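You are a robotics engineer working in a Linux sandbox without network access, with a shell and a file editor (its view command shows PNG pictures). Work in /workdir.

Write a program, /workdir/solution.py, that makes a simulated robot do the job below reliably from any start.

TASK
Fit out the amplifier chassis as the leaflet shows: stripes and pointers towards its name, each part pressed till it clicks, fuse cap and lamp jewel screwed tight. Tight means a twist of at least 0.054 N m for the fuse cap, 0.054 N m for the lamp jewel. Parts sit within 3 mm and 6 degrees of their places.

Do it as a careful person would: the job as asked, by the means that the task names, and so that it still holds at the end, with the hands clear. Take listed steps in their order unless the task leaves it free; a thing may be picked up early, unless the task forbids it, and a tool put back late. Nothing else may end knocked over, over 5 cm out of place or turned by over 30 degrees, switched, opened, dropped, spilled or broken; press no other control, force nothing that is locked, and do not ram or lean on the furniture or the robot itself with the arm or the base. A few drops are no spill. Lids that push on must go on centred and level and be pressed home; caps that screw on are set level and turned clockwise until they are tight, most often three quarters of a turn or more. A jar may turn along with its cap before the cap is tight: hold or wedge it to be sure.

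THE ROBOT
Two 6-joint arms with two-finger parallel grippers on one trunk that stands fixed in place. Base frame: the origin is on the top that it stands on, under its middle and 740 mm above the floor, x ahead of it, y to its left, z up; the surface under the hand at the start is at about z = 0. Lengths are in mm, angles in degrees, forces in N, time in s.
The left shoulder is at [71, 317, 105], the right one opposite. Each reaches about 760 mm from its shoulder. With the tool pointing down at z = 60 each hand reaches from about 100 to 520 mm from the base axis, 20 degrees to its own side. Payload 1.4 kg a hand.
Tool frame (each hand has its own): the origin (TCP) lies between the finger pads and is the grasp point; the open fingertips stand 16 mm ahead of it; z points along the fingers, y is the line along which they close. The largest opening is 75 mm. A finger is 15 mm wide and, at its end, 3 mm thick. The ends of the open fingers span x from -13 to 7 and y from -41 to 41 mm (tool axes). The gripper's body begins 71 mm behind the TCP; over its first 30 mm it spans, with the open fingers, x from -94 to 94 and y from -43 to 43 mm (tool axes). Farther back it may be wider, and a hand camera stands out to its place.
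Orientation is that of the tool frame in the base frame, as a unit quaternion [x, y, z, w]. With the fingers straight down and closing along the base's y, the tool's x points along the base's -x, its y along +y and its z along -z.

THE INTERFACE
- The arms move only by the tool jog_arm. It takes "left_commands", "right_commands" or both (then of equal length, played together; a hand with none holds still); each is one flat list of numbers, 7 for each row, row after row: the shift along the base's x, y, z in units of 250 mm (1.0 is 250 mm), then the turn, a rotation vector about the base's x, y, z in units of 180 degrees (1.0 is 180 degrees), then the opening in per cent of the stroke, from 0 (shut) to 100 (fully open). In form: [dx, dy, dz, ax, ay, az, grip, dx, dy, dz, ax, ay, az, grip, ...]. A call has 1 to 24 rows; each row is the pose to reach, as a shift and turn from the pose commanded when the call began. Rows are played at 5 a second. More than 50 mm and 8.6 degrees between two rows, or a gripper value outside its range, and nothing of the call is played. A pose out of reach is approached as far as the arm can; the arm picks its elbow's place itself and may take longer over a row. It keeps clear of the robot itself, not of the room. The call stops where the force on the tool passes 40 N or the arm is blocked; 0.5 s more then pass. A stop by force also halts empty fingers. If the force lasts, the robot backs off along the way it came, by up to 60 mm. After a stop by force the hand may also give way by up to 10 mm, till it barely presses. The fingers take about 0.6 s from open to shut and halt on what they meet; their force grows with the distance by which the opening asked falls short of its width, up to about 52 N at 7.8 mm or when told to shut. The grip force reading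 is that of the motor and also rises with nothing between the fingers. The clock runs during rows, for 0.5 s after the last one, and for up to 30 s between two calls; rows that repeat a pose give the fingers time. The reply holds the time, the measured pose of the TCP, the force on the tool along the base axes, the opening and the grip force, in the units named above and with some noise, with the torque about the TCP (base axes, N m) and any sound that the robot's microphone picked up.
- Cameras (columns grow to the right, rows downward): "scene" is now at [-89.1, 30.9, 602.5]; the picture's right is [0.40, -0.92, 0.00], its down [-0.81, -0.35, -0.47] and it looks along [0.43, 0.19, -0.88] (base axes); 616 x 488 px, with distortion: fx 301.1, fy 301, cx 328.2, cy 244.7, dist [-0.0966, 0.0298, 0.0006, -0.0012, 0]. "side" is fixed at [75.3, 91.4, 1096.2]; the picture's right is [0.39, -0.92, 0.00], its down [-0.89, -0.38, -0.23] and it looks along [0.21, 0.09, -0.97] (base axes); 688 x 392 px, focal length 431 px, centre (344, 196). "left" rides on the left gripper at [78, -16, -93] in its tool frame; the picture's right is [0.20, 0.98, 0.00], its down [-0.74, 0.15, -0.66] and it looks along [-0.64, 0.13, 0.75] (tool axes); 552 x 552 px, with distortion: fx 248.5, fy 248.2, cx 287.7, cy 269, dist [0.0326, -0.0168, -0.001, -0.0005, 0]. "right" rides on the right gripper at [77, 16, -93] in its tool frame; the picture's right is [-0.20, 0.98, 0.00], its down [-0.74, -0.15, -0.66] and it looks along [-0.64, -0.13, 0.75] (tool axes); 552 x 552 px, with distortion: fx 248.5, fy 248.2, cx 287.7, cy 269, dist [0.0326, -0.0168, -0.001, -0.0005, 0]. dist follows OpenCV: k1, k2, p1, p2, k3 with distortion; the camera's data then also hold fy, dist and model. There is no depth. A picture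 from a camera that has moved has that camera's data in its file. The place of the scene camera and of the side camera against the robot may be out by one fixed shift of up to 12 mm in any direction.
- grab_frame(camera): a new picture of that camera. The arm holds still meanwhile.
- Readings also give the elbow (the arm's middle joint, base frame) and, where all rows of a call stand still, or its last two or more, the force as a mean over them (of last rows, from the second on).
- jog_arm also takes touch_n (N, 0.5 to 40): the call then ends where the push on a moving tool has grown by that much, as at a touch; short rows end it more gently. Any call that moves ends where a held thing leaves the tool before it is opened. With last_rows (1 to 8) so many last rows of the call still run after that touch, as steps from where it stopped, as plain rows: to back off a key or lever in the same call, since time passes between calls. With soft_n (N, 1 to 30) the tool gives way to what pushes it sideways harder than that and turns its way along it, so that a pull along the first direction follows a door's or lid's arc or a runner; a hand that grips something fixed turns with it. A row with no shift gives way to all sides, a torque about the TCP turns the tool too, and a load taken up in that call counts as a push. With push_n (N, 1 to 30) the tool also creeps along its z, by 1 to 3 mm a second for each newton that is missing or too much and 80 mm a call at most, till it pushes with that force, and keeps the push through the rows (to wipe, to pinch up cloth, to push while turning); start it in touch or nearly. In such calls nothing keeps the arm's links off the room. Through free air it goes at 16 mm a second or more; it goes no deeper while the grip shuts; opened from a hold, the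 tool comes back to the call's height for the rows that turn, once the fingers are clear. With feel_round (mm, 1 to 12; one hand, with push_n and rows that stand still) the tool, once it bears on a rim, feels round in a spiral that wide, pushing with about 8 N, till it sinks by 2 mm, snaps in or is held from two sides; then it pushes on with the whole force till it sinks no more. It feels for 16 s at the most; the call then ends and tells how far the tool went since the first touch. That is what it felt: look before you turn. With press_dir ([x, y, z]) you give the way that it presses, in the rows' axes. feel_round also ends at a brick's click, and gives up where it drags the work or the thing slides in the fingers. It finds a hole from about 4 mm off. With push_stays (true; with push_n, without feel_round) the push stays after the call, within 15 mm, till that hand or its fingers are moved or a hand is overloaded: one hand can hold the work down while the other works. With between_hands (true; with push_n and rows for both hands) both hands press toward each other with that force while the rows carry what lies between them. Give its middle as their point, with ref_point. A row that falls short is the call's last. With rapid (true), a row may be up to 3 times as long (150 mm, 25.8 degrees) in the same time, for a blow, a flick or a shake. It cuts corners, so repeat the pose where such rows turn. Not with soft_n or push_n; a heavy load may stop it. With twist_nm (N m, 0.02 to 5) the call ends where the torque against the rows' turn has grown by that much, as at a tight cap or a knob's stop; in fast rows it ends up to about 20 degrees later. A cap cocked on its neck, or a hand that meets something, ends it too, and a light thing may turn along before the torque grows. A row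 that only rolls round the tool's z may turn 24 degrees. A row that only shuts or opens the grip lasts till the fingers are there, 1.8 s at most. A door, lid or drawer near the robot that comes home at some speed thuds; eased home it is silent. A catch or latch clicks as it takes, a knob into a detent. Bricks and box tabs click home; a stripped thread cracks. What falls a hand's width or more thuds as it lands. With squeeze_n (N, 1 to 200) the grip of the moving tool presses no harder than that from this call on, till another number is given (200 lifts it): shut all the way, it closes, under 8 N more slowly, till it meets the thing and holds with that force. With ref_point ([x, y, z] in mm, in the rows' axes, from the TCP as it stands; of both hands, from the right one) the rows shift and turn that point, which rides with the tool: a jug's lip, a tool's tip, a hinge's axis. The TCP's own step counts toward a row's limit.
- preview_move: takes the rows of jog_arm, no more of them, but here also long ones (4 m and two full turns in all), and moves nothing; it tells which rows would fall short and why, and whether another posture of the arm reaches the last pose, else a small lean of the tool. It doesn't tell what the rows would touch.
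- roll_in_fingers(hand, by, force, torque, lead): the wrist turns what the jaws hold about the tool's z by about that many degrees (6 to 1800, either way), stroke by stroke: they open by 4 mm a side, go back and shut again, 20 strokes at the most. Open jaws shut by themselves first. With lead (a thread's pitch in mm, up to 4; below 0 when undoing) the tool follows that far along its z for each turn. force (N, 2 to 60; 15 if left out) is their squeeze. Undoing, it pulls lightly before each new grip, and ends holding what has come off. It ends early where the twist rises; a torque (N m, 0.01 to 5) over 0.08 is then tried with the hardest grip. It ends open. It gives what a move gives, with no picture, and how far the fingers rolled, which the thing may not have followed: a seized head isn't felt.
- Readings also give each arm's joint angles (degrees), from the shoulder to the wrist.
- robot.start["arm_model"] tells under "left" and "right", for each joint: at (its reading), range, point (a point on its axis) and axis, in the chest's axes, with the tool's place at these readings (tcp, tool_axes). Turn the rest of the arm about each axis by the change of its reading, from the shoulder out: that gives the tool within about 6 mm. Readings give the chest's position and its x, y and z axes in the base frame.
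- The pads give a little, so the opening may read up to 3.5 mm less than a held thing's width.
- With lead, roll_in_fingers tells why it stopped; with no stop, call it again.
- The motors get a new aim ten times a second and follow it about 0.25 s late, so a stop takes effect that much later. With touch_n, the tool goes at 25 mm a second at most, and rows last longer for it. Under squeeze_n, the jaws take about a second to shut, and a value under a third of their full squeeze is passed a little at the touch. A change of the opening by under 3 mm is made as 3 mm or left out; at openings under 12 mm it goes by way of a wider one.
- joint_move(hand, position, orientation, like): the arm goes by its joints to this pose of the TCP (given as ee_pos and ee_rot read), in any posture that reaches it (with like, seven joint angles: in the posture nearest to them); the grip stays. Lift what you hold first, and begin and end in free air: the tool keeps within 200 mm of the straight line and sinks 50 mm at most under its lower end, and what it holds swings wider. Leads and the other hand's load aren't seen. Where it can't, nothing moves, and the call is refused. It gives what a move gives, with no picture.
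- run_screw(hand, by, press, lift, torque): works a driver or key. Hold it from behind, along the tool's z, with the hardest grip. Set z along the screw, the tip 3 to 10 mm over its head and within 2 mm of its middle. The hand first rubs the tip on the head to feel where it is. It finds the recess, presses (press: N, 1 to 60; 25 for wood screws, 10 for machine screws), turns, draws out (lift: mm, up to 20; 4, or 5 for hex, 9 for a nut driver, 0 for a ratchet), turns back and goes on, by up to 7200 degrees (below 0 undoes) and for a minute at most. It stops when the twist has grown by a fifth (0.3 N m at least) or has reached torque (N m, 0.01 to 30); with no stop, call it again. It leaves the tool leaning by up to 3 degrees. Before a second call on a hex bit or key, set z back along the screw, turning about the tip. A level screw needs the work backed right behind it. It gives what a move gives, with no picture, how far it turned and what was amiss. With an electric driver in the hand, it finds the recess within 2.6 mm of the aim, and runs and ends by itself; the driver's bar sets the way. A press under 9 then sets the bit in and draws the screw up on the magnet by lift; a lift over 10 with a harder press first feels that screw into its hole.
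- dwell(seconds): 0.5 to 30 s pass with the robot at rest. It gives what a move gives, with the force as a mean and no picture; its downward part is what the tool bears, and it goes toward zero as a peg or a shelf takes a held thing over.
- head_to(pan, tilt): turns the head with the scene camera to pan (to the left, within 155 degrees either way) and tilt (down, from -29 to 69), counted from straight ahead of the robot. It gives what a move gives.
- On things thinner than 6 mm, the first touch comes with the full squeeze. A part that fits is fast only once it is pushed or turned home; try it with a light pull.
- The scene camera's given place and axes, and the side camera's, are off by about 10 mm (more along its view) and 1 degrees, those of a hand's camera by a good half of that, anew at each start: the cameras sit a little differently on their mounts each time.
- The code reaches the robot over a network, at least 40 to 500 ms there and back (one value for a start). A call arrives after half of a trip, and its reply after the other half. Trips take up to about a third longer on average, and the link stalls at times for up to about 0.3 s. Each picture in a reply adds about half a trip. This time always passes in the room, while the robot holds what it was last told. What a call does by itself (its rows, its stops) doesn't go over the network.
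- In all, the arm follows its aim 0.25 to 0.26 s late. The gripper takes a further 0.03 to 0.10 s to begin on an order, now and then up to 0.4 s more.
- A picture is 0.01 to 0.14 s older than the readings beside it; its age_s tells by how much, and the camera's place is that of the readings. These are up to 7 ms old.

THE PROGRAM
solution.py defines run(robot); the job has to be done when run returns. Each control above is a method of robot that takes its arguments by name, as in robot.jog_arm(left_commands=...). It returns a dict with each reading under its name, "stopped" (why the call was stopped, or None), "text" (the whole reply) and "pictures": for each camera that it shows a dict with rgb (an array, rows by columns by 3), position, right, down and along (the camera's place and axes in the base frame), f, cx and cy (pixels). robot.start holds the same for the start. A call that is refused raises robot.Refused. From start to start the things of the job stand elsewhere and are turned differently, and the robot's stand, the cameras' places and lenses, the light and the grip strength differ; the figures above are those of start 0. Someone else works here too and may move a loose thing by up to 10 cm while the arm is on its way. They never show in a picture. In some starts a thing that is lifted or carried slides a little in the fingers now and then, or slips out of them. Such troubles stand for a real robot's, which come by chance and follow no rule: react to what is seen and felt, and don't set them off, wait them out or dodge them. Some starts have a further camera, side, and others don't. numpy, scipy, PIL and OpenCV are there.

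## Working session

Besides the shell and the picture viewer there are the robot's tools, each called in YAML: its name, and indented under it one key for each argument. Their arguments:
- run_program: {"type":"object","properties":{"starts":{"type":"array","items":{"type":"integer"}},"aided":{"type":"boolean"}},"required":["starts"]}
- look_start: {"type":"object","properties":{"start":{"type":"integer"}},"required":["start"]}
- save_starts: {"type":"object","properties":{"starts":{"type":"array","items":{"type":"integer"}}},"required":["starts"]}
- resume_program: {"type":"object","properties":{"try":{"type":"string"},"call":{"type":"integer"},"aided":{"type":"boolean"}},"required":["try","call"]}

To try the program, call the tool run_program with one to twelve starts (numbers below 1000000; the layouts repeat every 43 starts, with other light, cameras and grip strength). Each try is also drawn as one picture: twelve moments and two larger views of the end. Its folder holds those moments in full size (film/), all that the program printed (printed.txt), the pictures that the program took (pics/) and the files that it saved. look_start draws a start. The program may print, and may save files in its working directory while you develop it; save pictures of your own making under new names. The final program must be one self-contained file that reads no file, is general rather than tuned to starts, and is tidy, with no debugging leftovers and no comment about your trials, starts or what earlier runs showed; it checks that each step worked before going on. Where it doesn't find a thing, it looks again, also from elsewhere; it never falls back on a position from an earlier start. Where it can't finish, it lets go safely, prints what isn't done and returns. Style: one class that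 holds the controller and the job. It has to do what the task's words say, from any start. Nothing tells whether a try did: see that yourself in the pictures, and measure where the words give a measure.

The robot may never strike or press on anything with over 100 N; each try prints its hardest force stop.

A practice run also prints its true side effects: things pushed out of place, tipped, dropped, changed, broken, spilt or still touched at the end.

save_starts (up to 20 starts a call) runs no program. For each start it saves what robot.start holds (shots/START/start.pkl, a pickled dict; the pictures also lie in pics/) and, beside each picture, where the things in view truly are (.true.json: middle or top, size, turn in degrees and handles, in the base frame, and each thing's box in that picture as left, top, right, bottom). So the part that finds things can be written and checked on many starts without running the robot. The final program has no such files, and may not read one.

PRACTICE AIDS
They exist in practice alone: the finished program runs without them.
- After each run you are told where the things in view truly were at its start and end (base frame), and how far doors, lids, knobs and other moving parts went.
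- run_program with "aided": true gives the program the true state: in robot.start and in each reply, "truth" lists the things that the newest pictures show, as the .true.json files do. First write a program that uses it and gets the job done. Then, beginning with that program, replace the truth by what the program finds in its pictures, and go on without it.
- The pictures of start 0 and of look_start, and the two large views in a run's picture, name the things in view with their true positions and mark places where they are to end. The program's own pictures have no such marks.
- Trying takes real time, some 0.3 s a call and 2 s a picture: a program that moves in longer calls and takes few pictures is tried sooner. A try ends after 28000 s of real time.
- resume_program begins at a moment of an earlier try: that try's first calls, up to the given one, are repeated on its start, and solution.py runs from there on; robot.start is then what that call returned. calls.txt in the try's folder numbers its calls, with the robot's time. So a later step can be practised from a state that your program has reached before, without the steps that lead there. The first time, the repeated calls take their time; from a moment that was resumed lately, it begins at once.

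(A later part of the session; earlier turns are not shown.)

run_program:
  starts: [1024,1028,1032,1036,1040,1044]

```text
start 1024: the program ran to its end; ended at 2090 s after 941 calls; force stops 0; side effects: none; picture: runs/070_start1024/film.png
truly, at the start (base frame, mm): filter capacitor middle [330.0, 565.0, 22.0], turned -177.0 degrees; filter capacitor middle [290.0, 380.0, 44.0], turned -80.0 degrees; rectifier valve middle [367.0, 540.0, 56.0], turned -83.0 degrees; power valve middle [367.0, 460.0, 51.0], turned -97.0 degrees; power valve middle [367.0, 380.0, 51.0], turned -95.0 degrees; preamp valve middle [213.0, 540.0, 38.0], turned -81.0 degrees; preamp valve middle [213.0, 460.0, 38.0], turned -102.0 degrees; preamp valve middle [213.0, 380.0, 38.0], turned -82.0 degrees; valve shield middle [367.0, -80.0, 37.0], turned -83.0 degrees; valve shield middle [367.0, -160.0, 37.0], turned -91.0 degrees; valve shield middle [367.0, -240.0, 37.0], turned -95.0 degrees; control knob middle [290.0, -80.0, 15.0], turned -95.0 degrees; control knob middle [290.0, -160.0, 15.0], turned -96.0 degrees; control knob middle [290.0, -240.0, 15.0], turned -91.0 degrees; fuse cap middle [213.0, -160.0, 18.0], turned -90.0 degrees; lamp jewel middle [213.0, -240.0, 15.0], turned -90.0 degrees
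truly, at the end (base frame, mm): filter capacitor middle [362.0, 181.0, 87.0], turned -90.0 degrees; filter capacitor middle [362.0, 119.0, 87.0], turned -90.0 degrees; rectifier valve middle [290.0, 258.0, 99.0], turned -90.0 degrees; power valve middle [290.0, 190.0, 94.0], turned -90.0 degrees; power valve middle [290.0, 122.0, 94.0], turned -89.0 degrees; preamp valve middle [220.0, 168.0, 81.0], turned -91.0 degrees; preamp valve middle [220.0, 220.0, 81.0], turned -94.0 degrees; preamp valve middle [220.0, 272.0, 81.0], turned -91.0 degrees; valve shield middle [220.0, 272.0, 80.0], turned -132.0 degrees; valve shield middle [220.0, 220.0, 80.0], turned -120.0 degrees; valve shield middle [220.0, 168.0, 80.0], turned -105.0 degrees; control knob middle [220.0, 118.0, 60.0], turned -92.0 degrees; control knob middle [220.0, 72.0, 60.0], turned -91.0 degrees; control knob middle [220.0, 26.0, 60.0], turned -91.0 degrees; fuse cap middle [286.0, 67.0, 75.0], turned 71.0 degrees; lamp jewel middle [274.0, 22.0, 61.0], turned 160.0 degrees
the chassis is fitted out

start 1028: the program ran to its end; ended at 2114 s after 870 calls; force stops 0; side effects: none; picture: runs/070_start1028/film.png
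truly, at the start (base frame, mm): filter capacitor middle [340.0, 590.0, 44.0], turned -87.0 degrees; filter capacitor middle [340.0, 430.0, 44.0], turned -80.0 degrees; rectifier valve middle [413.0, 623.0, 23.0], turned 124.0 degrees; power valve middle [417.0, 510.0, 51.0], turned -97.0 degrees; power valve middle [417.0, 430.0, 51.0], turned -95.0 degrees; preamp valve middle [263.0, 590.0, 38.0], turned -81.0 degrees; preamp valve middle [263.0, 510.0, 38.0], turned -102.0 degrees; preamp valve middle [263.0, 430.0, 38.0], turned -82.0 degrees; valve shield middle [417.0, -30.0, 37.0], turned -83.0 degrees; valve shield middle [417.0, -110.0, 37.0], turned -91.0 degrees; valve shield middle [417.0, -190.0, 37.0], turned -95.0 degrees; control knob middle [340.0, -30.0, 15.0], turned -95.0 degrees; control knob middle [340.0, -110.0, 15.0], turned -96.0 degrees; control knob middle [340.0, -190.0, 15.0], turned -91.0 degrees; fuse cap middle [263.0, -110.0, 18.0], turned -90.0 degrees; lamp jewel middle [263.0, -190.0, 15.0], turned -90.0 degrees
truly, at the end (base frame, mm): filter capacitor middle [412.0, 169.0, 87.0], turned -90.0 degrees; filter capacitor middle [412.0, 231.0, 87.0], turned -90.0 degrees; rectifier valve middle [341.0, 308.0, 99.0], turned -90.0 degrees; power valve middle [341.0, 240.0, 94.0], turned -89.0 degrees; power valve middle [340.0, 172.0, 94.0], turned -90.0 degrees; preamp valve middle [270.0, 218.0, 81.0], turned -92.0 degrees; preamp valve middle [270.0, 322.0, 81.0], turned -90.0 degrees; preamp valve middle [270.0, 270.0, 81.0], turned -90.0 degrees; valve shield middle [270.0, 322.0, 80.0], turned -3.0 degrees; valve shield middle [270.0, 270.0, 80.0], turned -1.0 degrees; valve shield middle [270.0, 218.0, 80.0], turned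 -85.0 degrees; control knob middle [270.0, 168.0, 60.0], turned -90.0 degrees; control knob middle [270.0, 122.0, 60.0], turned -89.0 degrees; control knob middle [270.0, 76.0, 60.0], turned -90.0 degrees; fuse cap middle [336.0, 117.0, 75.0], turned 80.0 degrees; lamp jewel middle [324.0, 72.0, 61.0], turned -40.0 degrees
the chassis is fitted out

start 1032: the program ran to its end; ended at 2056 s after 883 calls; force stops 0; side effects: none; picture: runs/070_start1032/film.png
truly, at the start (base frame, mm): filter capacitor middle [340.0, 590.0, 44.0], turned -87.0 degrees; filter capacitor middle [340.0, 430.0, 44.0], turned -80.0 degrees; rectifier valve middle [417.0, 590.0, 56.0], turned -83.0 degrees; power valve middle [417.0, 510.0, 51.0], turned -97.0 degrees; power valve middle [417.0, 430.0, 51.0], turned -95.0 degrees; preamp valve middle [263.0, 590.0, 38.0], turned -81.0 degrees; preamp valve middle [263.0, 510.0, 38.0], turned -102.0 degrees; preamp valve middle [263.0, 430.0, 38.0], turned -82.0 degrees; valve shield middle [417.0, -30.0, 37.0], turned -83.0 degrees; valve shield middle [417.0, -110.0, 37.0], turned -91.0 degrees; valve shield middle [417.0, -190.0, 37.0], turned -95.0 degrees; control knob middle [340.0, -30.0, 15.0], turned -95.0 degrees; control knob middle [340.0, -110.0, 15.0], turned -96.0 degrees; control knob middle [340.0, -190.0, 15.0], turned -91.0 degrees; fuse cap middle [263.0, -110.0, 18.0], turned -90.0 degrees; lamp jewel middle [263.0, -190.0, 15.0], turned -90.0 degrees
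truly, at the end (base frame, mm): filter capacitor middle [412.0, 231.0, 87.0], turned -90.0 degrees; filter capacitor middle [411.0, 169.0, 87.0], turned -90.0 degrees; rectifier valve middle [340.0, 308.0, 99.0], turned -91.0 degrees; power valve middle [339.0, 240.0, 94.0], turned -90.0 degrees; power valve middle [340.0, 172.0, 94.0], turned -89.0 degrees; preamp valve middle [270.0, 322.0, 81.0], turned -90.0 degrees; preamp valve middle [270.0, 218.0, 81.0], turned -91.0 degrees; valve shield middle [270.0, 322.0, 80.0], turned 27.0 degrees; valve shield middle [270.0, 270.0, 80.0], turned -11.0 degrees; valve shield middle [270.0, 218.0, 80.0], turned -14.0 degrees; control knob middle [270.0, 168.0, 60.0], turned -88.0 degrees; control knob middle [270.0, 122.0, 60.0], turned -91.0 degrees; control knob middle [270.0, 76.0, 60.0], turned -92.0 degrees; fuse cap middle [336.0, 117.0, 75.0], turned -60.0 degrees; lamp jewel middle [324.0, 72.0, 61.0], turned -50.0 degrees; valve tray middle [340.0, 510.0, 10.0], turned -90.0 degrees
a rectifier valve is pushed aside at its place
the chassis is fitted out

start 1036: the program ran to its end; ended at 2139 s after 874 calls; force stops 0; side effects: none; picture: runs/070_start1036/film.png
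truly, at the start (base frame, mm): filter capacitor middle [340.0, 590.0, 44.0], turned -87.0 degrees; filter capacitor middle [340.0, 430.0, 44.0], turned -80.0 degrees; rectifier valve middle [400.0, 620.0, 23.0], turned -75.0 degrees; power valve middle [417.0, 510.0, 51.0], turned -97.0 degrees; power valve middle [417.0, 430.0, 51.0], turned -95.0 degrees; preamp valve middle [263.0, 590.0, 38.0], turned -81.0 degrees; preamp valve middle [263.0, 510.0, 38.0], turned -102.0 degrees; preamp valve middle [263.0, 430.0, 38.0], turned -82.0 degrees; valve shield middle [417.0, -30.0, 37.0], turned -83.0 degrees; valve shield middle [417.0, -110.0, 37.0], turned -91.0 degrees; valve shield middle [417.0, -190.0, 37.0], turned -95.0 degrees; control knob middle [340.0, -30.0, 15.0], turned -95.0 degrees; control knob middle [340.0, -110.0, 15.0], turned -96.0 degrees; control knob middle [340.0, -190.0, 15.0], turned -91.0 degrees; fuse cap middle [263.0, -110.0, 18.0], turned -90.0 degrees; lamp jewel middle [263.0, -190.0, 15.0], turned -90.0 degrees
truly, at the end (base frame, mm): filter capacitor middle [412.0, 231.0, 87.0], turned -90.0 degrees; filter capacitor middle [412.0, 169.0, 87.0], turned -89.0 degrees; rectifier valve middle [340.0, 308.0, 99.0], turned -90.0 degrees; power valve middle [340.0, 240.0, 94.0], turned -89.0 degrees; power valve middle [341.0, 172.0, 94.0], turned -89.0 degrees; preamp valve middle [270.0, 322.0, 81.0], turned -90.0 degrees; preamp valve middle [270.0, 218.0, 81.0], turned -92.0 degrees; valve shield middle [270.0, 322.0, 80.0], turned -53.0 degrees; valve shield middle [270.0, 270.0, 80.0], turned -100.0 degrees; valve shield middle [270.0, 218.0, 80.0], turned -56.0 degrees; control knob middle [270.0, 168.0, 60.0], turned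 -89.0 degrees; control knob middle [270.0, 122.0, 60.0], turned -90.0 degrees; control knob middle [270.0, 76.0, 60.0], turned -90.0 degrees; fuse cap middle [336.0, 117.0, 75.0], turned 80.0 degrees; lamp jewel middle [324.0, 72.0, 61.0], turned -141.0 degrees; teal t-shirt middle [340.0, -390.0, 27.0], its own corners (two of the hem, then the upper outer ends) [[363.0, -441.0, 8.0], [334.0, -386.0, 7.0], [402.0, -358.0, 6.0], [225.0, -434.0, 7.0]], the middle of its top edge [305.0, -345.0, 7.0], 22% lying open
the chassis is fitted out

start 1040: the program ran to its end; ended at 2714 s after 1037 calls; force stops 0; side effects: none; picture: runs/070_start1040/film.png
truly, at the start (base frame, mm): filter capacitor middle [327.0, 623.0, 21.0], turned -89.0 degrees; filter capacitor middle [340.0, 430.0, 44.0], turned -80.0 degrees; rectifier valve middle [417.0, 590.0, 56.0], turned -83.0 degrees; power valve middle [424.0, 555.0, 21.0], turned 89.0 degrees; power valve middle [417.0, 430.0, 51.0], turned -95.0 degrees; preamp valve middle [263.0, 590.0, 38.0], turned -81.0 degrees; preamp valve middle [263.0, 510.0, 38.0], turned -102.0 degrees; preamp valve middle [263.0, 430.0, 38.0], turned -82.0 degrees; valve shield middle [417.0, -30.0, 37.0], turned -83.0 degrees; valve shield middle [417.0, -110.0, 37.0], turned -91.0 degrees; valve shield middle [417.0, -190.0, 37.0], turned -95.0 degrees; control knob middle [340.0, -30.0, 15.0], turned -95.0 degrees; control knob middle [340.0, -110.0, 15.0], turned -96.0 degrees; control knob middle [340.0, -190.0, 15.0], turned -91.0 degrees; fuse cap middle [263.0, -110.0, 18.0], turned -90.0 degrees; lamp jewel middle [263.0, -190.0, 15.0], turned -90.0 degrees
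truly, at the end (base frame, mm): filter capacitor middle [412.0, 231.0, 87.0], turned -90.0 degrees; filter capacitor middle [412.0, 169.0, 87.0], turned -90.0 degrees; rectifier valve middle [340.0, 308.0, 99.0], turned -90.0 degrees; power valve middle [340.0, 240.0, 94.0], turned -90.0 degrees; power valve middle [340.0, 172.0, 94.0], turned -89.0 degrees; preamp valve middle [270.0, 218.0, 81.0], turned -92.0 degrees; preamp valve middle [270.0, 322.0, 81.0], turned -90.0 degrees; preamp valve middle [270.0, 270.0, 81.0], turned -88.0 degrees; valve shield middle [270.0, 322.0, 80.0], turned -163.0 degrees; valve shield middle [270.0, 270.0, 80.0], turned 19.0 degrees; valve shield middle [270.0, 218.0, 80.0], turned -95.0 degrees; control knob middle [270.0, 168.0, 60.0], turned -90.0 degrees; control knob middle [270.0, 122.0, 60.0], turned -90.0 degrees; control knob middle [270.0, 76.0, 60.0], turned -91.0 degrees; fuse cap middle [336.0, 117.0, 75.0], turned 91.0 degrees; lamp jewel middle [324.0, 72.0, 61.0], turned -51.0 degrees
a filter capacitor is not where it was
the left arm was stopped: stopped in row 3 (left hand): the held thing left the tool; the commanded pose is now the measured one
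the chassis is fitted out

start 1044: the program ran to its end; ended at 1855 s after 768 calls; force stops 0; side effects: none; picture: runs/070_start1044/film.png
truly, at the start (base frame, mm): filter capacitor middle [340.0, 590.0, 44.0], turned -87.0 degrees; filter capacitor middle [340.0, 430.0, 44.0], turned -80.0 degrees; rectifier valve middle [417.0, 590.0, 56.0], turned -83.0 degrees; power valve middle [417.0, 510.0, 51.0], turned -97.0 degrees; power valve middle [417.0, 430.0, 51.0], turned -95.0 degrees; preamp valve middle [263.0, 590.0, 38.0], turned -81.0 degrees; preamp valve middle [263.0, 510.0, 38.0], turned -102.0 degrees; preamp valve middle [263.0, 430.0, 38.0], turned -82.0 degrees; valve shield middle [417.0, -30.0, 37.0], turned -83.0 degrees; valve shield middle [417.0, -110.0, 37.0], turned -91.0 degrees; valve shield middle [417.0, -190.0, 37.0], turned -95.0 degrees; control knob middle [340.0, -30.0, 15.0], turned -95.0 degrees; control knob middle [340.0, -110.0, 15.0], turned -96.0 degrees; control knob middle [340.0, -190.0, 15.0], turned -91.0 degrees; fuse cap middle [263.0, -110.0, 18.0], turned -90.0 degrees; lamp jewel middle [263.0, -190.0, 15.0], turned -90.0 degrees
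truly, at the end (base frame, mm): filter capacitor middle [412.0, 231.0, 87.0], turned -90.0 degrees; filter capacitor middle [412.0, 169.0, 87.0], turned -90.0 degrees; rectifier valve middle [339.0, 308.0, 99.0], turned -90.0 degrees; power valve middle [340.0, 240.0, 94.0], turned -89.0 degrees; power valve middle [340.0, 172.0, 94.0], turned -89.0 degrees; preamp valve middle [270.0, 218.0, 81.0], turned -91.0 degrees; preamp valve middle [270.0, 322.0, 81.0], turned -89.0 degrees; preamp valve middle [270.0, 270.0, 81.0], turned -90.0 degrees; valve shield middle [270.0, 322.0, 80.0], turned 8.0 degrees; valve shield middle [270.0, 270.0, 80.0], turned -110.0 degrees; valve shield middle [270.0, 218.0, 80.0], turned -36.0 degrees; control knob middle [270.0, 168.0, 60.0], turned -90.0 degrees; control knob middle [270.0, 122.0, 60.0], turned -90.0 degrees; control knob middle [270.0, 76.0, 60.0], turned -91.0 degrees; fuse cap middle [336.0, 117.0, 75.0], turned 91.0 degrees; lamp jewel middle [324.0, 72.0, 61.0], turned -58.0 degrees
a lamp jewel is not where it was
the chassis is fitted out
```

View /workdir/runs/070_start1040/film.png

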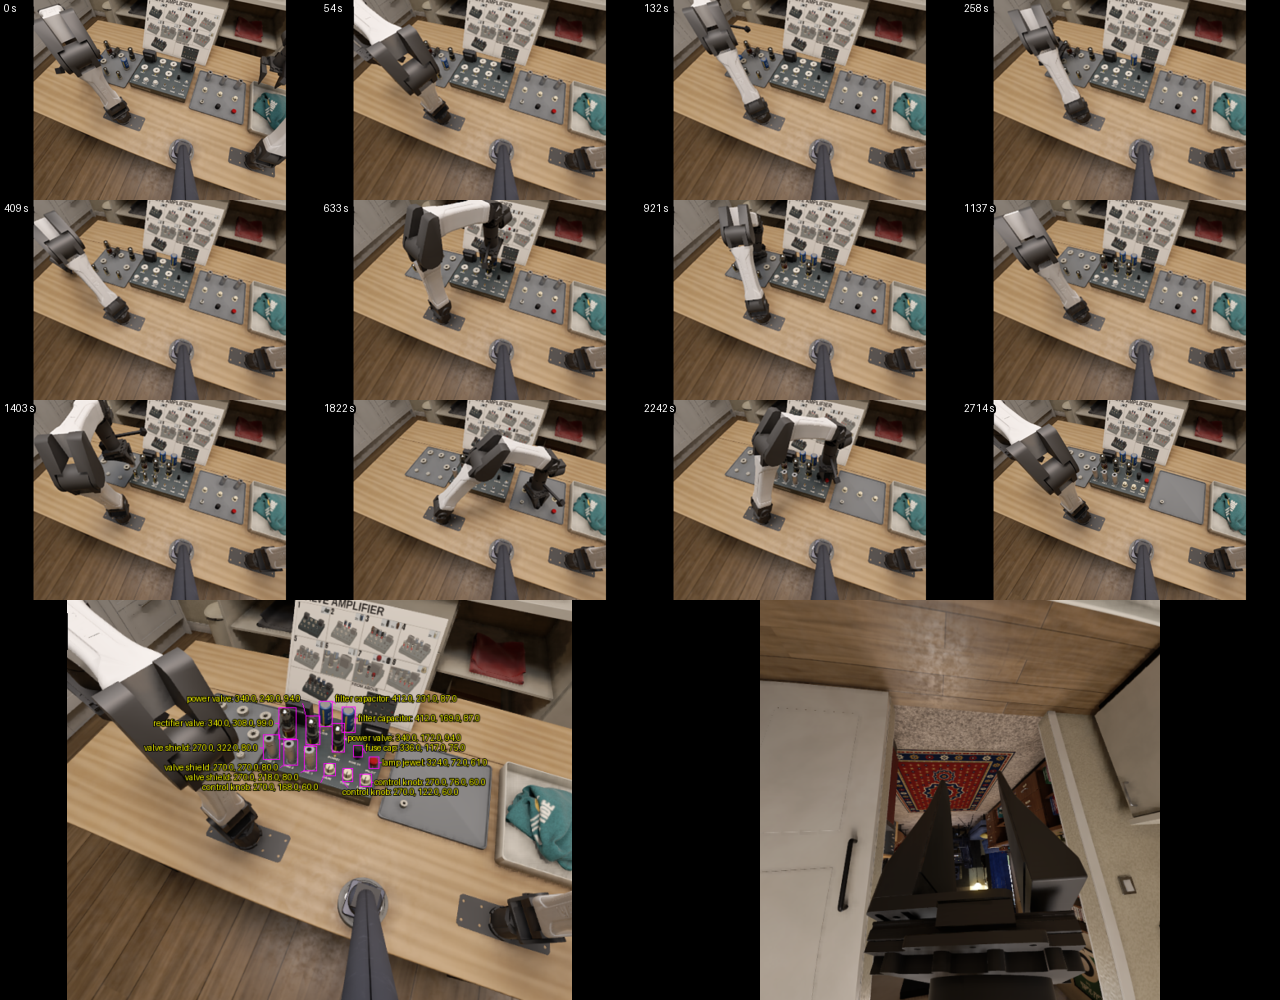

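```bash
cd /workdir; ls runs/070_start1040 | head; cat runs/070_start1040/printed.txt; cat src/e_plan.py
```

```text
calls.txt
film
film.png
pics
printed.txt
solution.py
a filter capacitor is not where it was
the left arm was stopped: stopped in row 3 (left hand): the held thing left the tool; the commanded pose is now the measured one
the chassis is fitted out

    # ------------------------------------------------------------ keeping clear

    def leaflet(self, pitch):
        """Points on the leaflet that leans behind the chassis."""
        points = box_points(185, 345, -330, 220, 0, 0, pitch)
        points[:, 2] = np.minimum((points[:, 0] - 175) * 2.2, 280) - CHASSIS_TOP
        return carry(self.chassis, points)

    def things(self, without):
        """Clouds of points on all that is known to stand on the table, apart from some parts."""
        clouds = [self.leaflet(1.3), *(carry(self.chassis, box_points(*box, top, top, 1.3)) for *box, top in FURNITURE)]
        for spot in self.seats + self.holders:
            if spot.fixture:
                clouds.append(carry(self.fixture_pose(spot), spot.fixture.kind.cloud))
        for tray in map(self.place, HANDS):
            x, y = TRAY_HALF
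            floor = box_points(-x, x, -y, y, TRAY_FLOOR, TRAY_FLOOR, 1.3)
            floor[(np.abs(floor[:, :2]) > (x - 7, y - 7)).any(1), 2] = TRAY_RIM
            clouds.append(carry(tray, floor))
        for part in self.parts:
            if part.pose is not None and all(part is not other for other in (*without, *self.held.values())):
                clouds.append(carry(part.pose, part.kind.cloud))
        return clouds

    def obstacles(self, hand, without=()):
        """Height layers of everything that this hand must keep clear of."""
        clouds = [*self.things(without), *self.unseen, turned_points([(55, 700), (0, 700)], 1.3)]
        for other, base in self.base.items():
            radius, height = (62, 150) if other == hand else (100, 450)
            clouds.append(turned_points([(radius, height), (0, height)], 1.3) + [*base[:2], 0])
            clouds.append(box_points(*BASE_PLATE, 8, 8, 1.3) + [*base[:2], 0])
        return height_layers(clouds)

    def hand_points(self, hand):
        """Points on the hand and on what it holds, in the tool frame."""
        part = self.held[hand]
        if part is None:
            return gripper_points(self.opening[hand])
        return np.vstack([gripper_points(self.reply[hand + "_opening"]), carry(part.in_hand, part.kind.hull)])

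    def route(self, hand, goal, layers):
        """Joint angles along a way to a goal that keeps well clear, or None."""
        start, points = self.aimed_joints(hand), self.hand_points(hand)
        ends = clearance(layers, self.true_tool(hand, np.array([start, goal])), points)
        low, high = self.joint_range(hand)
        best = (np.inf, None, -99)
        for count, wildness in ((1, 0.0), (60, 0.5), (120, 1.0), (240, 1.6), (300, 1.0), (300, 2.2)):
            lift = np.array([0, -14, -4, -4, 0, 0]) * self.rng.uniform(0, 2, (count, 2, 1))
            noise = self.rng.normal(size=(count, 2, 6)) * [4, 4, 9, 9, 4, 8]
            shares = np.sort(self.rng.uniform(-0.3, 1.3, (count, 2, 1)).clip(0, 1), 1)
            vias = np.clip(start + shares * (goal - start) + wildness * (lift + noise), low + 3, high - 3)
            vias[..., 2] = np.maximum(vias[..., 2], 36)
            paths = np.concatenate([np.tile(start, (count, 1, 1)), vias, np.tile(goal, (count, 1, 1))], 1)
            steps = np.diff(paths, axis=1)
            share = (np.arange(12)[:, None] + 0.5) / 12
            room = clearance(layers, self.true_tool(hand, paths[:, :3, None] + steps[:, :, None] * share), points)
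            lengths = np.linalg.norm(steps * [6, 6, 5, 4, 3, 1.5], axis=-1)
            risk = np.where(room < 0, 200 - 10 * room, (1 - room / MARGINS[-1]) ** 2 * 30)
            costs = ((lengths + 5) * (1 + risk.mean(-1))).sum(1)
            k = costs.argmin()
            if costs[k] < best[0]:
                best = (costs[k], paths[k, 1:], room[k].min())
            if best[2] >= (MARGINS[-1] if count == 1 else min(20, *ends)):
                break
        return best[1] if best[2] >= min(4, *ends) else None

    def travel(self, hand, goal, layers=None):
        """Takes the arm through free air to these joint angles, the other arm out of its way."""
        other = self.other(hand)
        if not np.isfinite(goal).all():
            raise Setback(f"the {hand} arm does not reach that far")
        if not np.array_equal(goal, PARKED) and not self.is_parked(other):
            self.travel(other, PARKED)
        if self.held[hand] is None:
            self.trim[hand] = np.zeros(6)
        path = self.route(hand, goal, self.obstacles(hand) if layers is None else layers)
        if path is None:
            raise Setback(f"no free way for the {hand} arm")
        self.follow(hand, path, 35)

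    def is_parked(self, hand):
        return np.abs(self.joints(hand) - PARKED).max() < 5

    def other(self, hand):
        return next(other for other in HANDS if other != hand)

    def rise(self, hand, height):
        """Lifts the hand straight up, as far as the arm reaches."""
        start = self.true_tool(hand, self.aimed_joints(hand))
        goals = shift(0, 0, np.linspace(0, height, 13)) @ start
        within = np.cumprod(self.joint_room(hand, self.joints_for(hand, goals[1:])) > 0.5).sum()
        if within:
            self.glide(hand, goals[within])

    def back_out(self, hand):
        """Draws the hand straight out of a tight place: up, or if it is empty also back along its fingers."""
        start = self.true_tool(hand, self.aimed_joints(hand))
        ways = unit([0, 0, 1] - np.outer([0] if self.held[hand] else [0, 1, 9], start[:3, 2]))
        goals = shift(*np.multiply.outer(ways.T, np.arange(0, 90, 6))) @ start
        room = clearance(self.obstacles(hand), goals, self.hand_points(hand)).clip(None, 10)
        within = np.cumprod(self.joint_room(hand, self.joints_for(hand, goals)) > 0.5, 1)
        room = np.where(within, room, room[:, :1] - 1)
        way = room.sum(1).argmax()
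        if room[way].argmax():
            self.glide(hand, goals[way, room[way].argmax()], 8)

    def look_at(self, hand, point, distance, earlier=(), without=(), side=None):
        """Takes a view of a point from about this distance: from a given side, or from elsewhere than the earlier views."""
        count = 5000
        uniform = lambda low, high: self.rng.uniform(low, high, count)
        swing = heading(np.asarray(point) - self.base[hand])
        tools = (turn("z", swing + uniform(-25, 25)) @ turn("y", 180 - uniform(-10, 50)) @ turn("x", uniform(-25, 25))
                 @ turn("z", uniform(-110, 110)))
        ranges = distance * uniform(0.85, 1.0) ** self.rng.choice([1, -1, -4], count)
        aside = uniform(-1, 1)
        sights = (turn("y", -uniform(8, 30)) @ turn("x", 15 * aside))[:, :3, 2] * ranges[:, None]
        mount = self.camera_mount(hand)[:3, 3]
        tools[:, :3, 3] = point - np.einsum("nij,nj->ni", tools[:, :3, :3], mount + sights)
        joints = self.joints_for(hand, tools)
        usable = self.joint_room(hand, joints) > 3
        tools, joints, ranges, aside = tools[usable], joints[usable], ranges[usable], aside[usable]
        layers = self.obstacles(hand)
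        room = clearance(layers, tools, self.hand_points(hand))
        rays = unit(carry(tools, [mount])[:, 0] - point)
        line = point + rays[:, None] * np.linspace(25, distance * 0.8, 20)[:, None]
        blocking = self.obstacles(hand, without)[2] if without else layers[2]
        apart = lambda way: np.degrees(np.arccos((rays @ unit(way)).clip(-1, 1)))
        cost = (((apart([0, 0, 1]) - 28 if side is None else apart(side)) / 12) ** 2 + (np.log(ranges / distance) / 0.2) ** 2
                + 0.5 * aside ** 2 + (MARGINS[-1] - room) / 5 + (line[..., 2] < blocking[map_cells(line)]).sum(1)
                + np.linalg.norm((joints - self.joints(hand)) * [1, 1, 1, 1, 1, 0.5], axis=1) / 60)
        for view in earlier:
            cost += (12 if side is None else 3) * np.exp(-(apart(view.pose[:3, 3] - point) / 28) ** 2)
        cost[room < 14] = np.inf
        if not np.isfinite(cost).any():
            raise Setback(f"the {hand} camera finds no place to look from")
        self.travel(hand, joints[cost.argmin()], layers)
        self.take_reply(self.robot.dwell(seconds=0.5))
        return self.steady_view(hand)
```

```bash
cd /workdir; wc -l src/*; grep -n "def choose_move" src/*; cat $(grep -l "def choose_move" src/*)
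```

```text
    15 src/a_head.py
    73 src/b_const.py
   109 src/b_kinds.py
   492 src/c_math.py
   222 src/d_class.py
   139 src/e_plan.py
   295 src/f_see.py
   379 src/g_find.py
   151 src/h_move.py
   332 src/i_hand.py
   159 src/j_job.py
     4 src/z_run.py
  2370 total
src/h_move.py:123:    def choose_move(self, seats):

    # ------------------------------------------------------------ choosing a move

    def where(self, spot):
        """Pose of a part that is at home in a spot."""
        return self.place(spot.landmark) @ spot.local

    def fixture_pose(self, spot):
        return self.place(spot.landmark) @ spot.fixture.local

    def grasp_costs(self, hand, kind, grasps, pose, layers, rise, push=0.0):
        """What each grasp of a part at this pose costs; infinite if it can't be made.

        The hand comes and goes along its fingers, the part goes straight up or down by the rise."""
        tools = pose @ grasps.tool
        costs = np.full(tools.shape[:2], np.inf)
        near = (tools[..., 2, 2] < 0.2) & (carry(tools, kind.hand[::7])[..., 2].min(-1) > 0)
        near[near] = self.joint_room(hand, self.joints_for(hand, tools[near])) > 1.5
        tools, style = tools[near], np.nonzero(near)[0]
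        stations = np.stack([*(tools @ shift(0, 0, -share * grasps.retreat[style]) for share in (0, 0.5, 1)),
                             shift(0, 0, rise / 2) @ tools, shift(0, 0, rise) @ tools], 1)
        joints = self.joints_for(hand, stations)
        room, strain = self.joint_room(hand, joints).min(1), 0
        if push:
            pushing = joints[:, 0] + (push + 6) * GIVE * self.levers(hand, joints[:, 0], inverse(grasps.tool[near])[:, :3, 3])
            camera = carry(self.links(hand, pushing)[-1], box_points(*HAND_BOXES[2], 35)) - self.base[hand]
            room, strain = np.minimum(room, self.joint_room(hand, pushing)), self.strain(hand, joints[:, 0], pushing)
            room[(np.linalg.norm(camera[..., :2], axis=-1).min(1) < 62) | (strain > 1.05)] = -1
        margin = np.where(room > 1.5, MARGINS[-1], -99.0)
        for k, points in enumerate([kind.hand, *[gripper_points(kind.opening)] * 2, kind.hand, kind.hand]):
            margin[margin >= 0] = np.minimum(margin[margin >= 0], clearance(layers, stations[margin >= 0, k], points))
        cost = 10 / (1 + margin.clip(0) / 1.5) + 4 / (1 + room.clip(0) / 4) + grasps.cost[style] + 5 * strain ** 3
        costs[near] = np.where(margin >= 0, cost + self.doubt * self.rng.uniform(size=len(cost)), np.inf)
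        return costs

    def has_room(self, kind, spot, layers):
        """Whether a part fits into a spot and can be lowered into it."""
        pose = self.where(spot)
        body = carry(pose, kind.hull)
        body = body[(kind.hull[:, 2] > spot.sunk + 4) & (body[:, 2] > self.ground(pose[None, :3, 3])[0] + 6)]
        return not len(body) or clearance(layers, np.eye(4), body) >= 2

    def free_spots(self, part, layers, poses):
        """Some bare places, well apart, where a part could rest in one of these poses."""
        spots, lying = [], len(poses) > 1
        grid = carry(self.chassis, level_grid((-30, 30, 0), 160, 480, 10).reshape(-1, 3))
        grid[:, 2] = self.ground(grid)
        bare = layers[-1][map_cells(grid)] < grid[:, 2] + MARGINS[-1] + 1
        for step in MARGINS[-1] * turn("z", np.arange(0, 360, 45))[:, :3, 0]:
            bare &= self.ground(grid + step) == grid[:, 2]
        grid = grid[bare]
        near = part.pose[:3, 3] if lying else (part.pose[:3, 3] + self.chassis[:3, 3]) / 2
        for _ in range(7 if lying else 14):
            if not len(grid):
                break
            point = grid[np.linalg.norm(grid - near, axis=1).argmin()]
            grid = grid[np.linalg.norm(grid - point, axis=1) > 65]
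            spots += [make_spot("chassis", inverse(self.chassis) @ shift(*point) @ pose) for pose in poses]
        return spots

    def stands(self, part, layers):
        """The spots in which a part can stand for a while."""
        if part.kind.holder is None:
            spots = self.free_spots(part, layers, [np.eye(4)])
        else:
            spots = [holder for holder in self.holders if suits(holder, part)]
        return [spot for spot in spots if self.has_room(part.kind, spot, layers)]

    def berths(self, part, layers, pose):
        """The spots in which a part can be laid down in a pose, whichever way it then points."""
        spots = self.free_spots(part, layers, turn("z", np.arange(0, 360, 30)) @ pose)
        return [spot for spot in spots if self.has_room(part.kind, spot, layers)]

    def plan_move(self, part, seat):
        """The first of the moves that take a part to a seat best, directly or by way of other spots, or None."""
        kind, count = part.kind, len(AZIMUTHS)
        ways = kind.grasps if is_upright(part.pose) else kind.side_grasps
        layers = {hand: self.obstacles(hand, [part]) for hand in HANDS}

        def costs(pose, sunk, push=0.0):
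            return np.array([self.grasp_costs(hand, kind, ways, pose, layers[hand], sunk + RISE, push) for hand in HANDS])

        def stop(spot, grasps, onward):
            return SimpleNamespace(spot=spot, grasps=grasps, onward=onward)

        here = costs(part.pose, part.sunk)
        for tried in part.tried:
            gaps = inverse(tried) @ part.pose @ ways.tool
            here += FAILED * ((np.linalg.norm(gaps[..., :3, 3], axis=-1) < 10) & (np.trace(gaps, axis1=-2, axis2=-1) > 3.9))
        onward = np.where((AZIMUTHS == 0) | (not (kind.pointed and seat.final)), 0.0, np.inf)
        blind = BLIND * ways.blind * (seat.final and kind.holder is not None)
        stops = [stop(seat, costs(self.where(seat), seat.sunk, kind.push * seat.final) + blind, onward)]
        if kind.socket and not self.has_room(kind, seat, layers["left"]) or not np.isfinite(here).any():
            return None
        best = None
        for detours in range(4):
            if detours:
                spots = self.stands(part, layers["left"])
                if detours > 1 and not is_upright(part.pose):
                    spots = self.berths(part, layers["left"], kind.lying)
                for spot, later in product(spots, [list(stops)]):
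                    grasps, onward = costs(self.where(spot), spot.sunk), np.full(count, np.inf)
                    for after in later if np.isfinite(grasps).any() else ():
                        moves = turn_costs(grasps, after.grasps).min((0, 1, 2))
                        onward = np.minimum(onward, turn_costs(moves, after.onward).min(0) + DETOUR)
                    stops.append(stop(spot, grasps, onward))
            for option in stops:
                if option.spot.final and kind.pointed and not part.turn_known:
                    continue
                onward = option.onward
                if kind.pointed and not part.turn_known:
                    onward = onward.min() + is_upright(part.pose) * 10 * (1 - np.cos(np.radians(AZIMUTHS)))
                totals = turn_costs(here, option.grasps) + onward + 1e-3 * np.abs(wrapped(AZIMUTHS))
                if totals.min() < (best.cost if best else np.inf):
                    hand, style, azimuth, swing = np.unravel_index(totals.argmin(), totals.shape)
                    best = SimpleNamespace(
                        cost=totals.min(), part=part, hand=list(HANDS)[hand], grasp=ways.tool[style, azimuth],
                        retreat=ways.retreat[style], spot=option.spot, yaw=AZIMUTHS[swing])
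            if best and best.cost < 14 + 30 * detours:
                break
        return best

    def choose_move(self, seats):
        """The best next move towards filling one of these seats, or None."""
        moves, wanted = [], []
        for part in sorted(self.loose_parts(), key=lambda part: not is_upright(part.pose)):
            seat = next((seat for seat in seats if seat.kind is part.kind), None)
            if seat and (is_upright(part.pose) or not moves):
                wanted.append(part)
                moves += filter(None, [self.plan_move(part, seat)])
        move = min(moves, key=lambda move: move.cost, default=None)
        if move is None or move.cost > AWKWARD:
            return self.make_room(move.part if move else wanted[0], move is None) or move
        return move

    def make_room(self, blocked, desperate):
        """A move that takes a neighbour out of the way of a part, or None."""
        def effort(without):
            return min(self.grasp_costs(hand, blocked.kind, blocked.kind.side_grasps, blocked.pose,
                                        self.obstacles(hand, without), RISE).min() for hand in HANDS)

        gap = lambda point: np.linalg.norm((point - middle(blocked))[:2])
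        neighbours = [part for part in self.loose_parts() if part is not blocked and gap(middle(part)) < 140]
        efforts, now = [effort([blocked, part]) for part in neighbours], effort([blocked])
        for k in np.lexsort(([gap(middle(part)) for part in neighbours], efforts)):
            if desperate or efforts[k] < now - 3:
                part = neighbours[k]
                spots = self.stands(part, self.obstacles("left", [part]))
                moves = [self.plan_move(part, spot) for spot in spots if gap(self.where(spot)[:3, 3]) > 140]
                if any(moves):
                    return min(filter(None, moves), key=lambda move: move.cost)
```

```bash
cd /workdir; grep -n "is_upright" src/* | cut -c1-170; awk '/^def (is_upright|level|middle|overlap|make_kind|make_shape|make_dabs|dabs|grasps|make_grasps|suits|is_seated|is_on_thread)/,/^$/' src/c_*.py; grep -n "^def " src/c_*.py
```

```text
src/c_math.py:484:def is_upright(pose):
src/g_find.py:96:        front, aside, height, tint, share = (kind.dabs if is_upright(poses[0]) else kind.lying_dabs).T
src/g_find.py:135:        if is_upright(pose):
src/g_find.py:258:        if is_upright(part.pose):
src/g_find.py:274:        if part.kind.pointed and is_upright(pose):
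src/g_find.py:276:        if part.kind.mouth and not is_upright(pose):
src/g_find.py:294:            if is_upright(part.pose):
src/g_find.py:367:            if (is_upright(part.pose) or part.kind.mouth) and not self.measure(part, views):
src/g_find.py:377:            if suits(spot, part) and is_upright(part.pose) and np.linalg.norm(gap[:2]) < 5:
src/h_move.py:77:        ways = kind.grasps if is_upright(part.pose) else kind.side_grasps
src/h_move.py:99:                if detours > 1 and not is_upright(part.pose):
src/h_move.py:112:                    onward = onward.min() + is_upright(part.pose) * 10 * (1 - np.cos(np.radians(AZIMUTHS)))
src/h_move.py:126:        for part in sorted(self.loose_parts(), key=lambda part: not is_upright(part.pose)):
src/h_move.py:128:            if seat and (is_upright(part.pose) or not moves):
src/i_hand.py:42:        part.shaky = part.lay = not is_upright(part.pose)
src/j_job.py:82:            if any(part.kind is seat.kind for seat in seats) and is_upright(part.pose):
def level_grid(centre, half_x, half_y, pitch):
    """Level grid of points, laid out as seen from the front: rows run towards -x, columns towards -y."""
    x, y = (np.arange(round(h / pitch), -round(h / pitch) - 1, -1) * pitch for h in (half_x, half_y))
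    return np.stack(np.broadcast_arrays(x[:, None], y[None, :], 0.0), -1) + centre

def make_shape(profile, rims):
    radii, heights = np.transpose(profile)
    return SimpleNamespace(profile=profile, rims=rims, radius=radii.max(), height=heights.max(),
                           cloud=turned_points(profile, 1.3), hull=turned_points(profile, 11))

def make_kind(name, facts):
    kind = make_shape(facts["profile"], facts["rims"])
    vars(kind).update({"pointer": False, "clarity": 1.0, "faint": False, "mouth": 0, **facts}, name=name)
    kind.pointed = kind.pointer or kind.stripe is not None
    kind.core = kind.hull * 0.65 + [0, 0, 0.175 * kind.height]
    kind.dabs, kind.lying_dabs = paint_dabs(kind, kind.paints), paint_dabs(kind, facts.get("lying_paints", kind.paints))
    styles = list(product(range(-90, 91, 10), kind.grips, [kind.depth], [kind.bare]))
    kind.grasps = ways_to_hold(kind, styles)
    styles += product([*range(-130, -40, 10), *range(50, 131, 10)], kind.side_grips, np.add(SIDE_DEPTHS, max(10 - kind.radius, 0)), [-99])
    kind.side_grasps = ways_to_hold(kind, styles)
    radii, heights = np.transpose(kind.profile)
    kind.width = 2 * np.interp(kind.grips + kind.side_grips, heights, radii).min()
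    kind.opening = 2 * kind.radius + FINGER_GAP
    kind.hand = np.vstack([gripper_points(kind.opening), finger_points(kind.width)])
    tilts = turn("y", np.arange(86, 101)) @ shift(0, 0, -kind.height / 2)
    lowest = carry(tilts, kind.cloud)[..., 2].min(1)
    kind.lying = shift(0, 0, -lowest.max()) @ tilts[lowest.argmax()]
    kind.screwed = kind.rest > 0 and not kind.push
    return kind

def suits(spot, part):
    return spot.kind is part.kind if spot.final else spot.fixture.name == part.kind.holder

def is_seated(part):
    return part.pose is not None and part.spot is not None and part.spot.done

def is_on_thread(part):
    return part.kind.screwed and part.spot is not None and part.spot.final

def middle(part):
    return carry(part.pose, [(0, 0, part.kind.height / 2)])[0]

def overlap(part, other):
    """Whether a part sticks deep in another."""
    return inside_body(other.kind.profile, carry(inverse(other.pose) @ part.pose, part.kind.core)).mean() > 0.15

def level(kind, pose):
    """A level frame in the middle of a part with this pose; its x points the way that the part leans."""
    return shift(*carry(pose, [(0, 0, kind.height / 2)])[0]) @ turn("z", heading(pose[:3, 2]))

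def is_upright(pose):
    return pose[2, 2] > 0.96

5:def shift(x, y, z):
13:def turn(axis, degrees):
24:def to_pose(step):
32:def to_step(pose):
36:def small_step(pose):
42:def inverse(pose):
46:def carry(pose, points):
51:def unit(vector):
55:def wrapped(degrees):
59:def heading(vector):
66:def project(view, points):
77:def sample(image, pixels):
86:def gradients(image):
91:def tints(rgb):
108:def in_sight(view, points):
112:def pixel_slopes(view, frame, points):
118:def level_grid(centre, half_x, half_y, pitch):
124:def peak_offset(before, at, after):
129:def search(score, spread, rounds=5, samples=1500):
142:def mark_picture(name, width, height):
164:def edge_candidates(view, pixels, normals, signs, reach):
183:def fit_outline(outlines, spread, reaches=(12, 5, 2.5), mean=None):
229:def spread_along(line, pitch):
236:def turned_points(profile, pitch):
245:def box_points(x0, x1, y0, y1, z0, z1, pitch):
252:def finger_points(opening):
263:def gripper_points(opening):
274:def tray_outline(eye):
288:def inside_body(profile, points, slack=0.0):
293:def inside_gripper(opening, points, slack=1.5):
301:def body_outline(kind, eye, pitch=1.5):
325:def stripe_line(kind, pitch):
330:def stripe_outline(kind):
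338:def facing_stripe(pose, views):
344:def behind_body(kind, points, eye):
350:def map_cells(points):
355:def height_layers(clouds):
367:def clearance(layers, poses, points):
384:def make_shape(profile, rims):
390:def with_fixture(kind, fixture, top):
399:def paint_dabs(kind, paints):
413:def ways_to_hold(kind, styles):
431:def make_kind(name, facts):
452:def make_spot(landmark, local, sunk=0.0, fixture=None, kind=None):
458:def suits(spot, part):
462:def is_seated(part):
466:def is_on_thread(part):
470:def middle(part):
474:def overlap(part, other):
479:def level(kind, pose):
484:def is_upright(pose):
488:def turn_costs(here, there):
```

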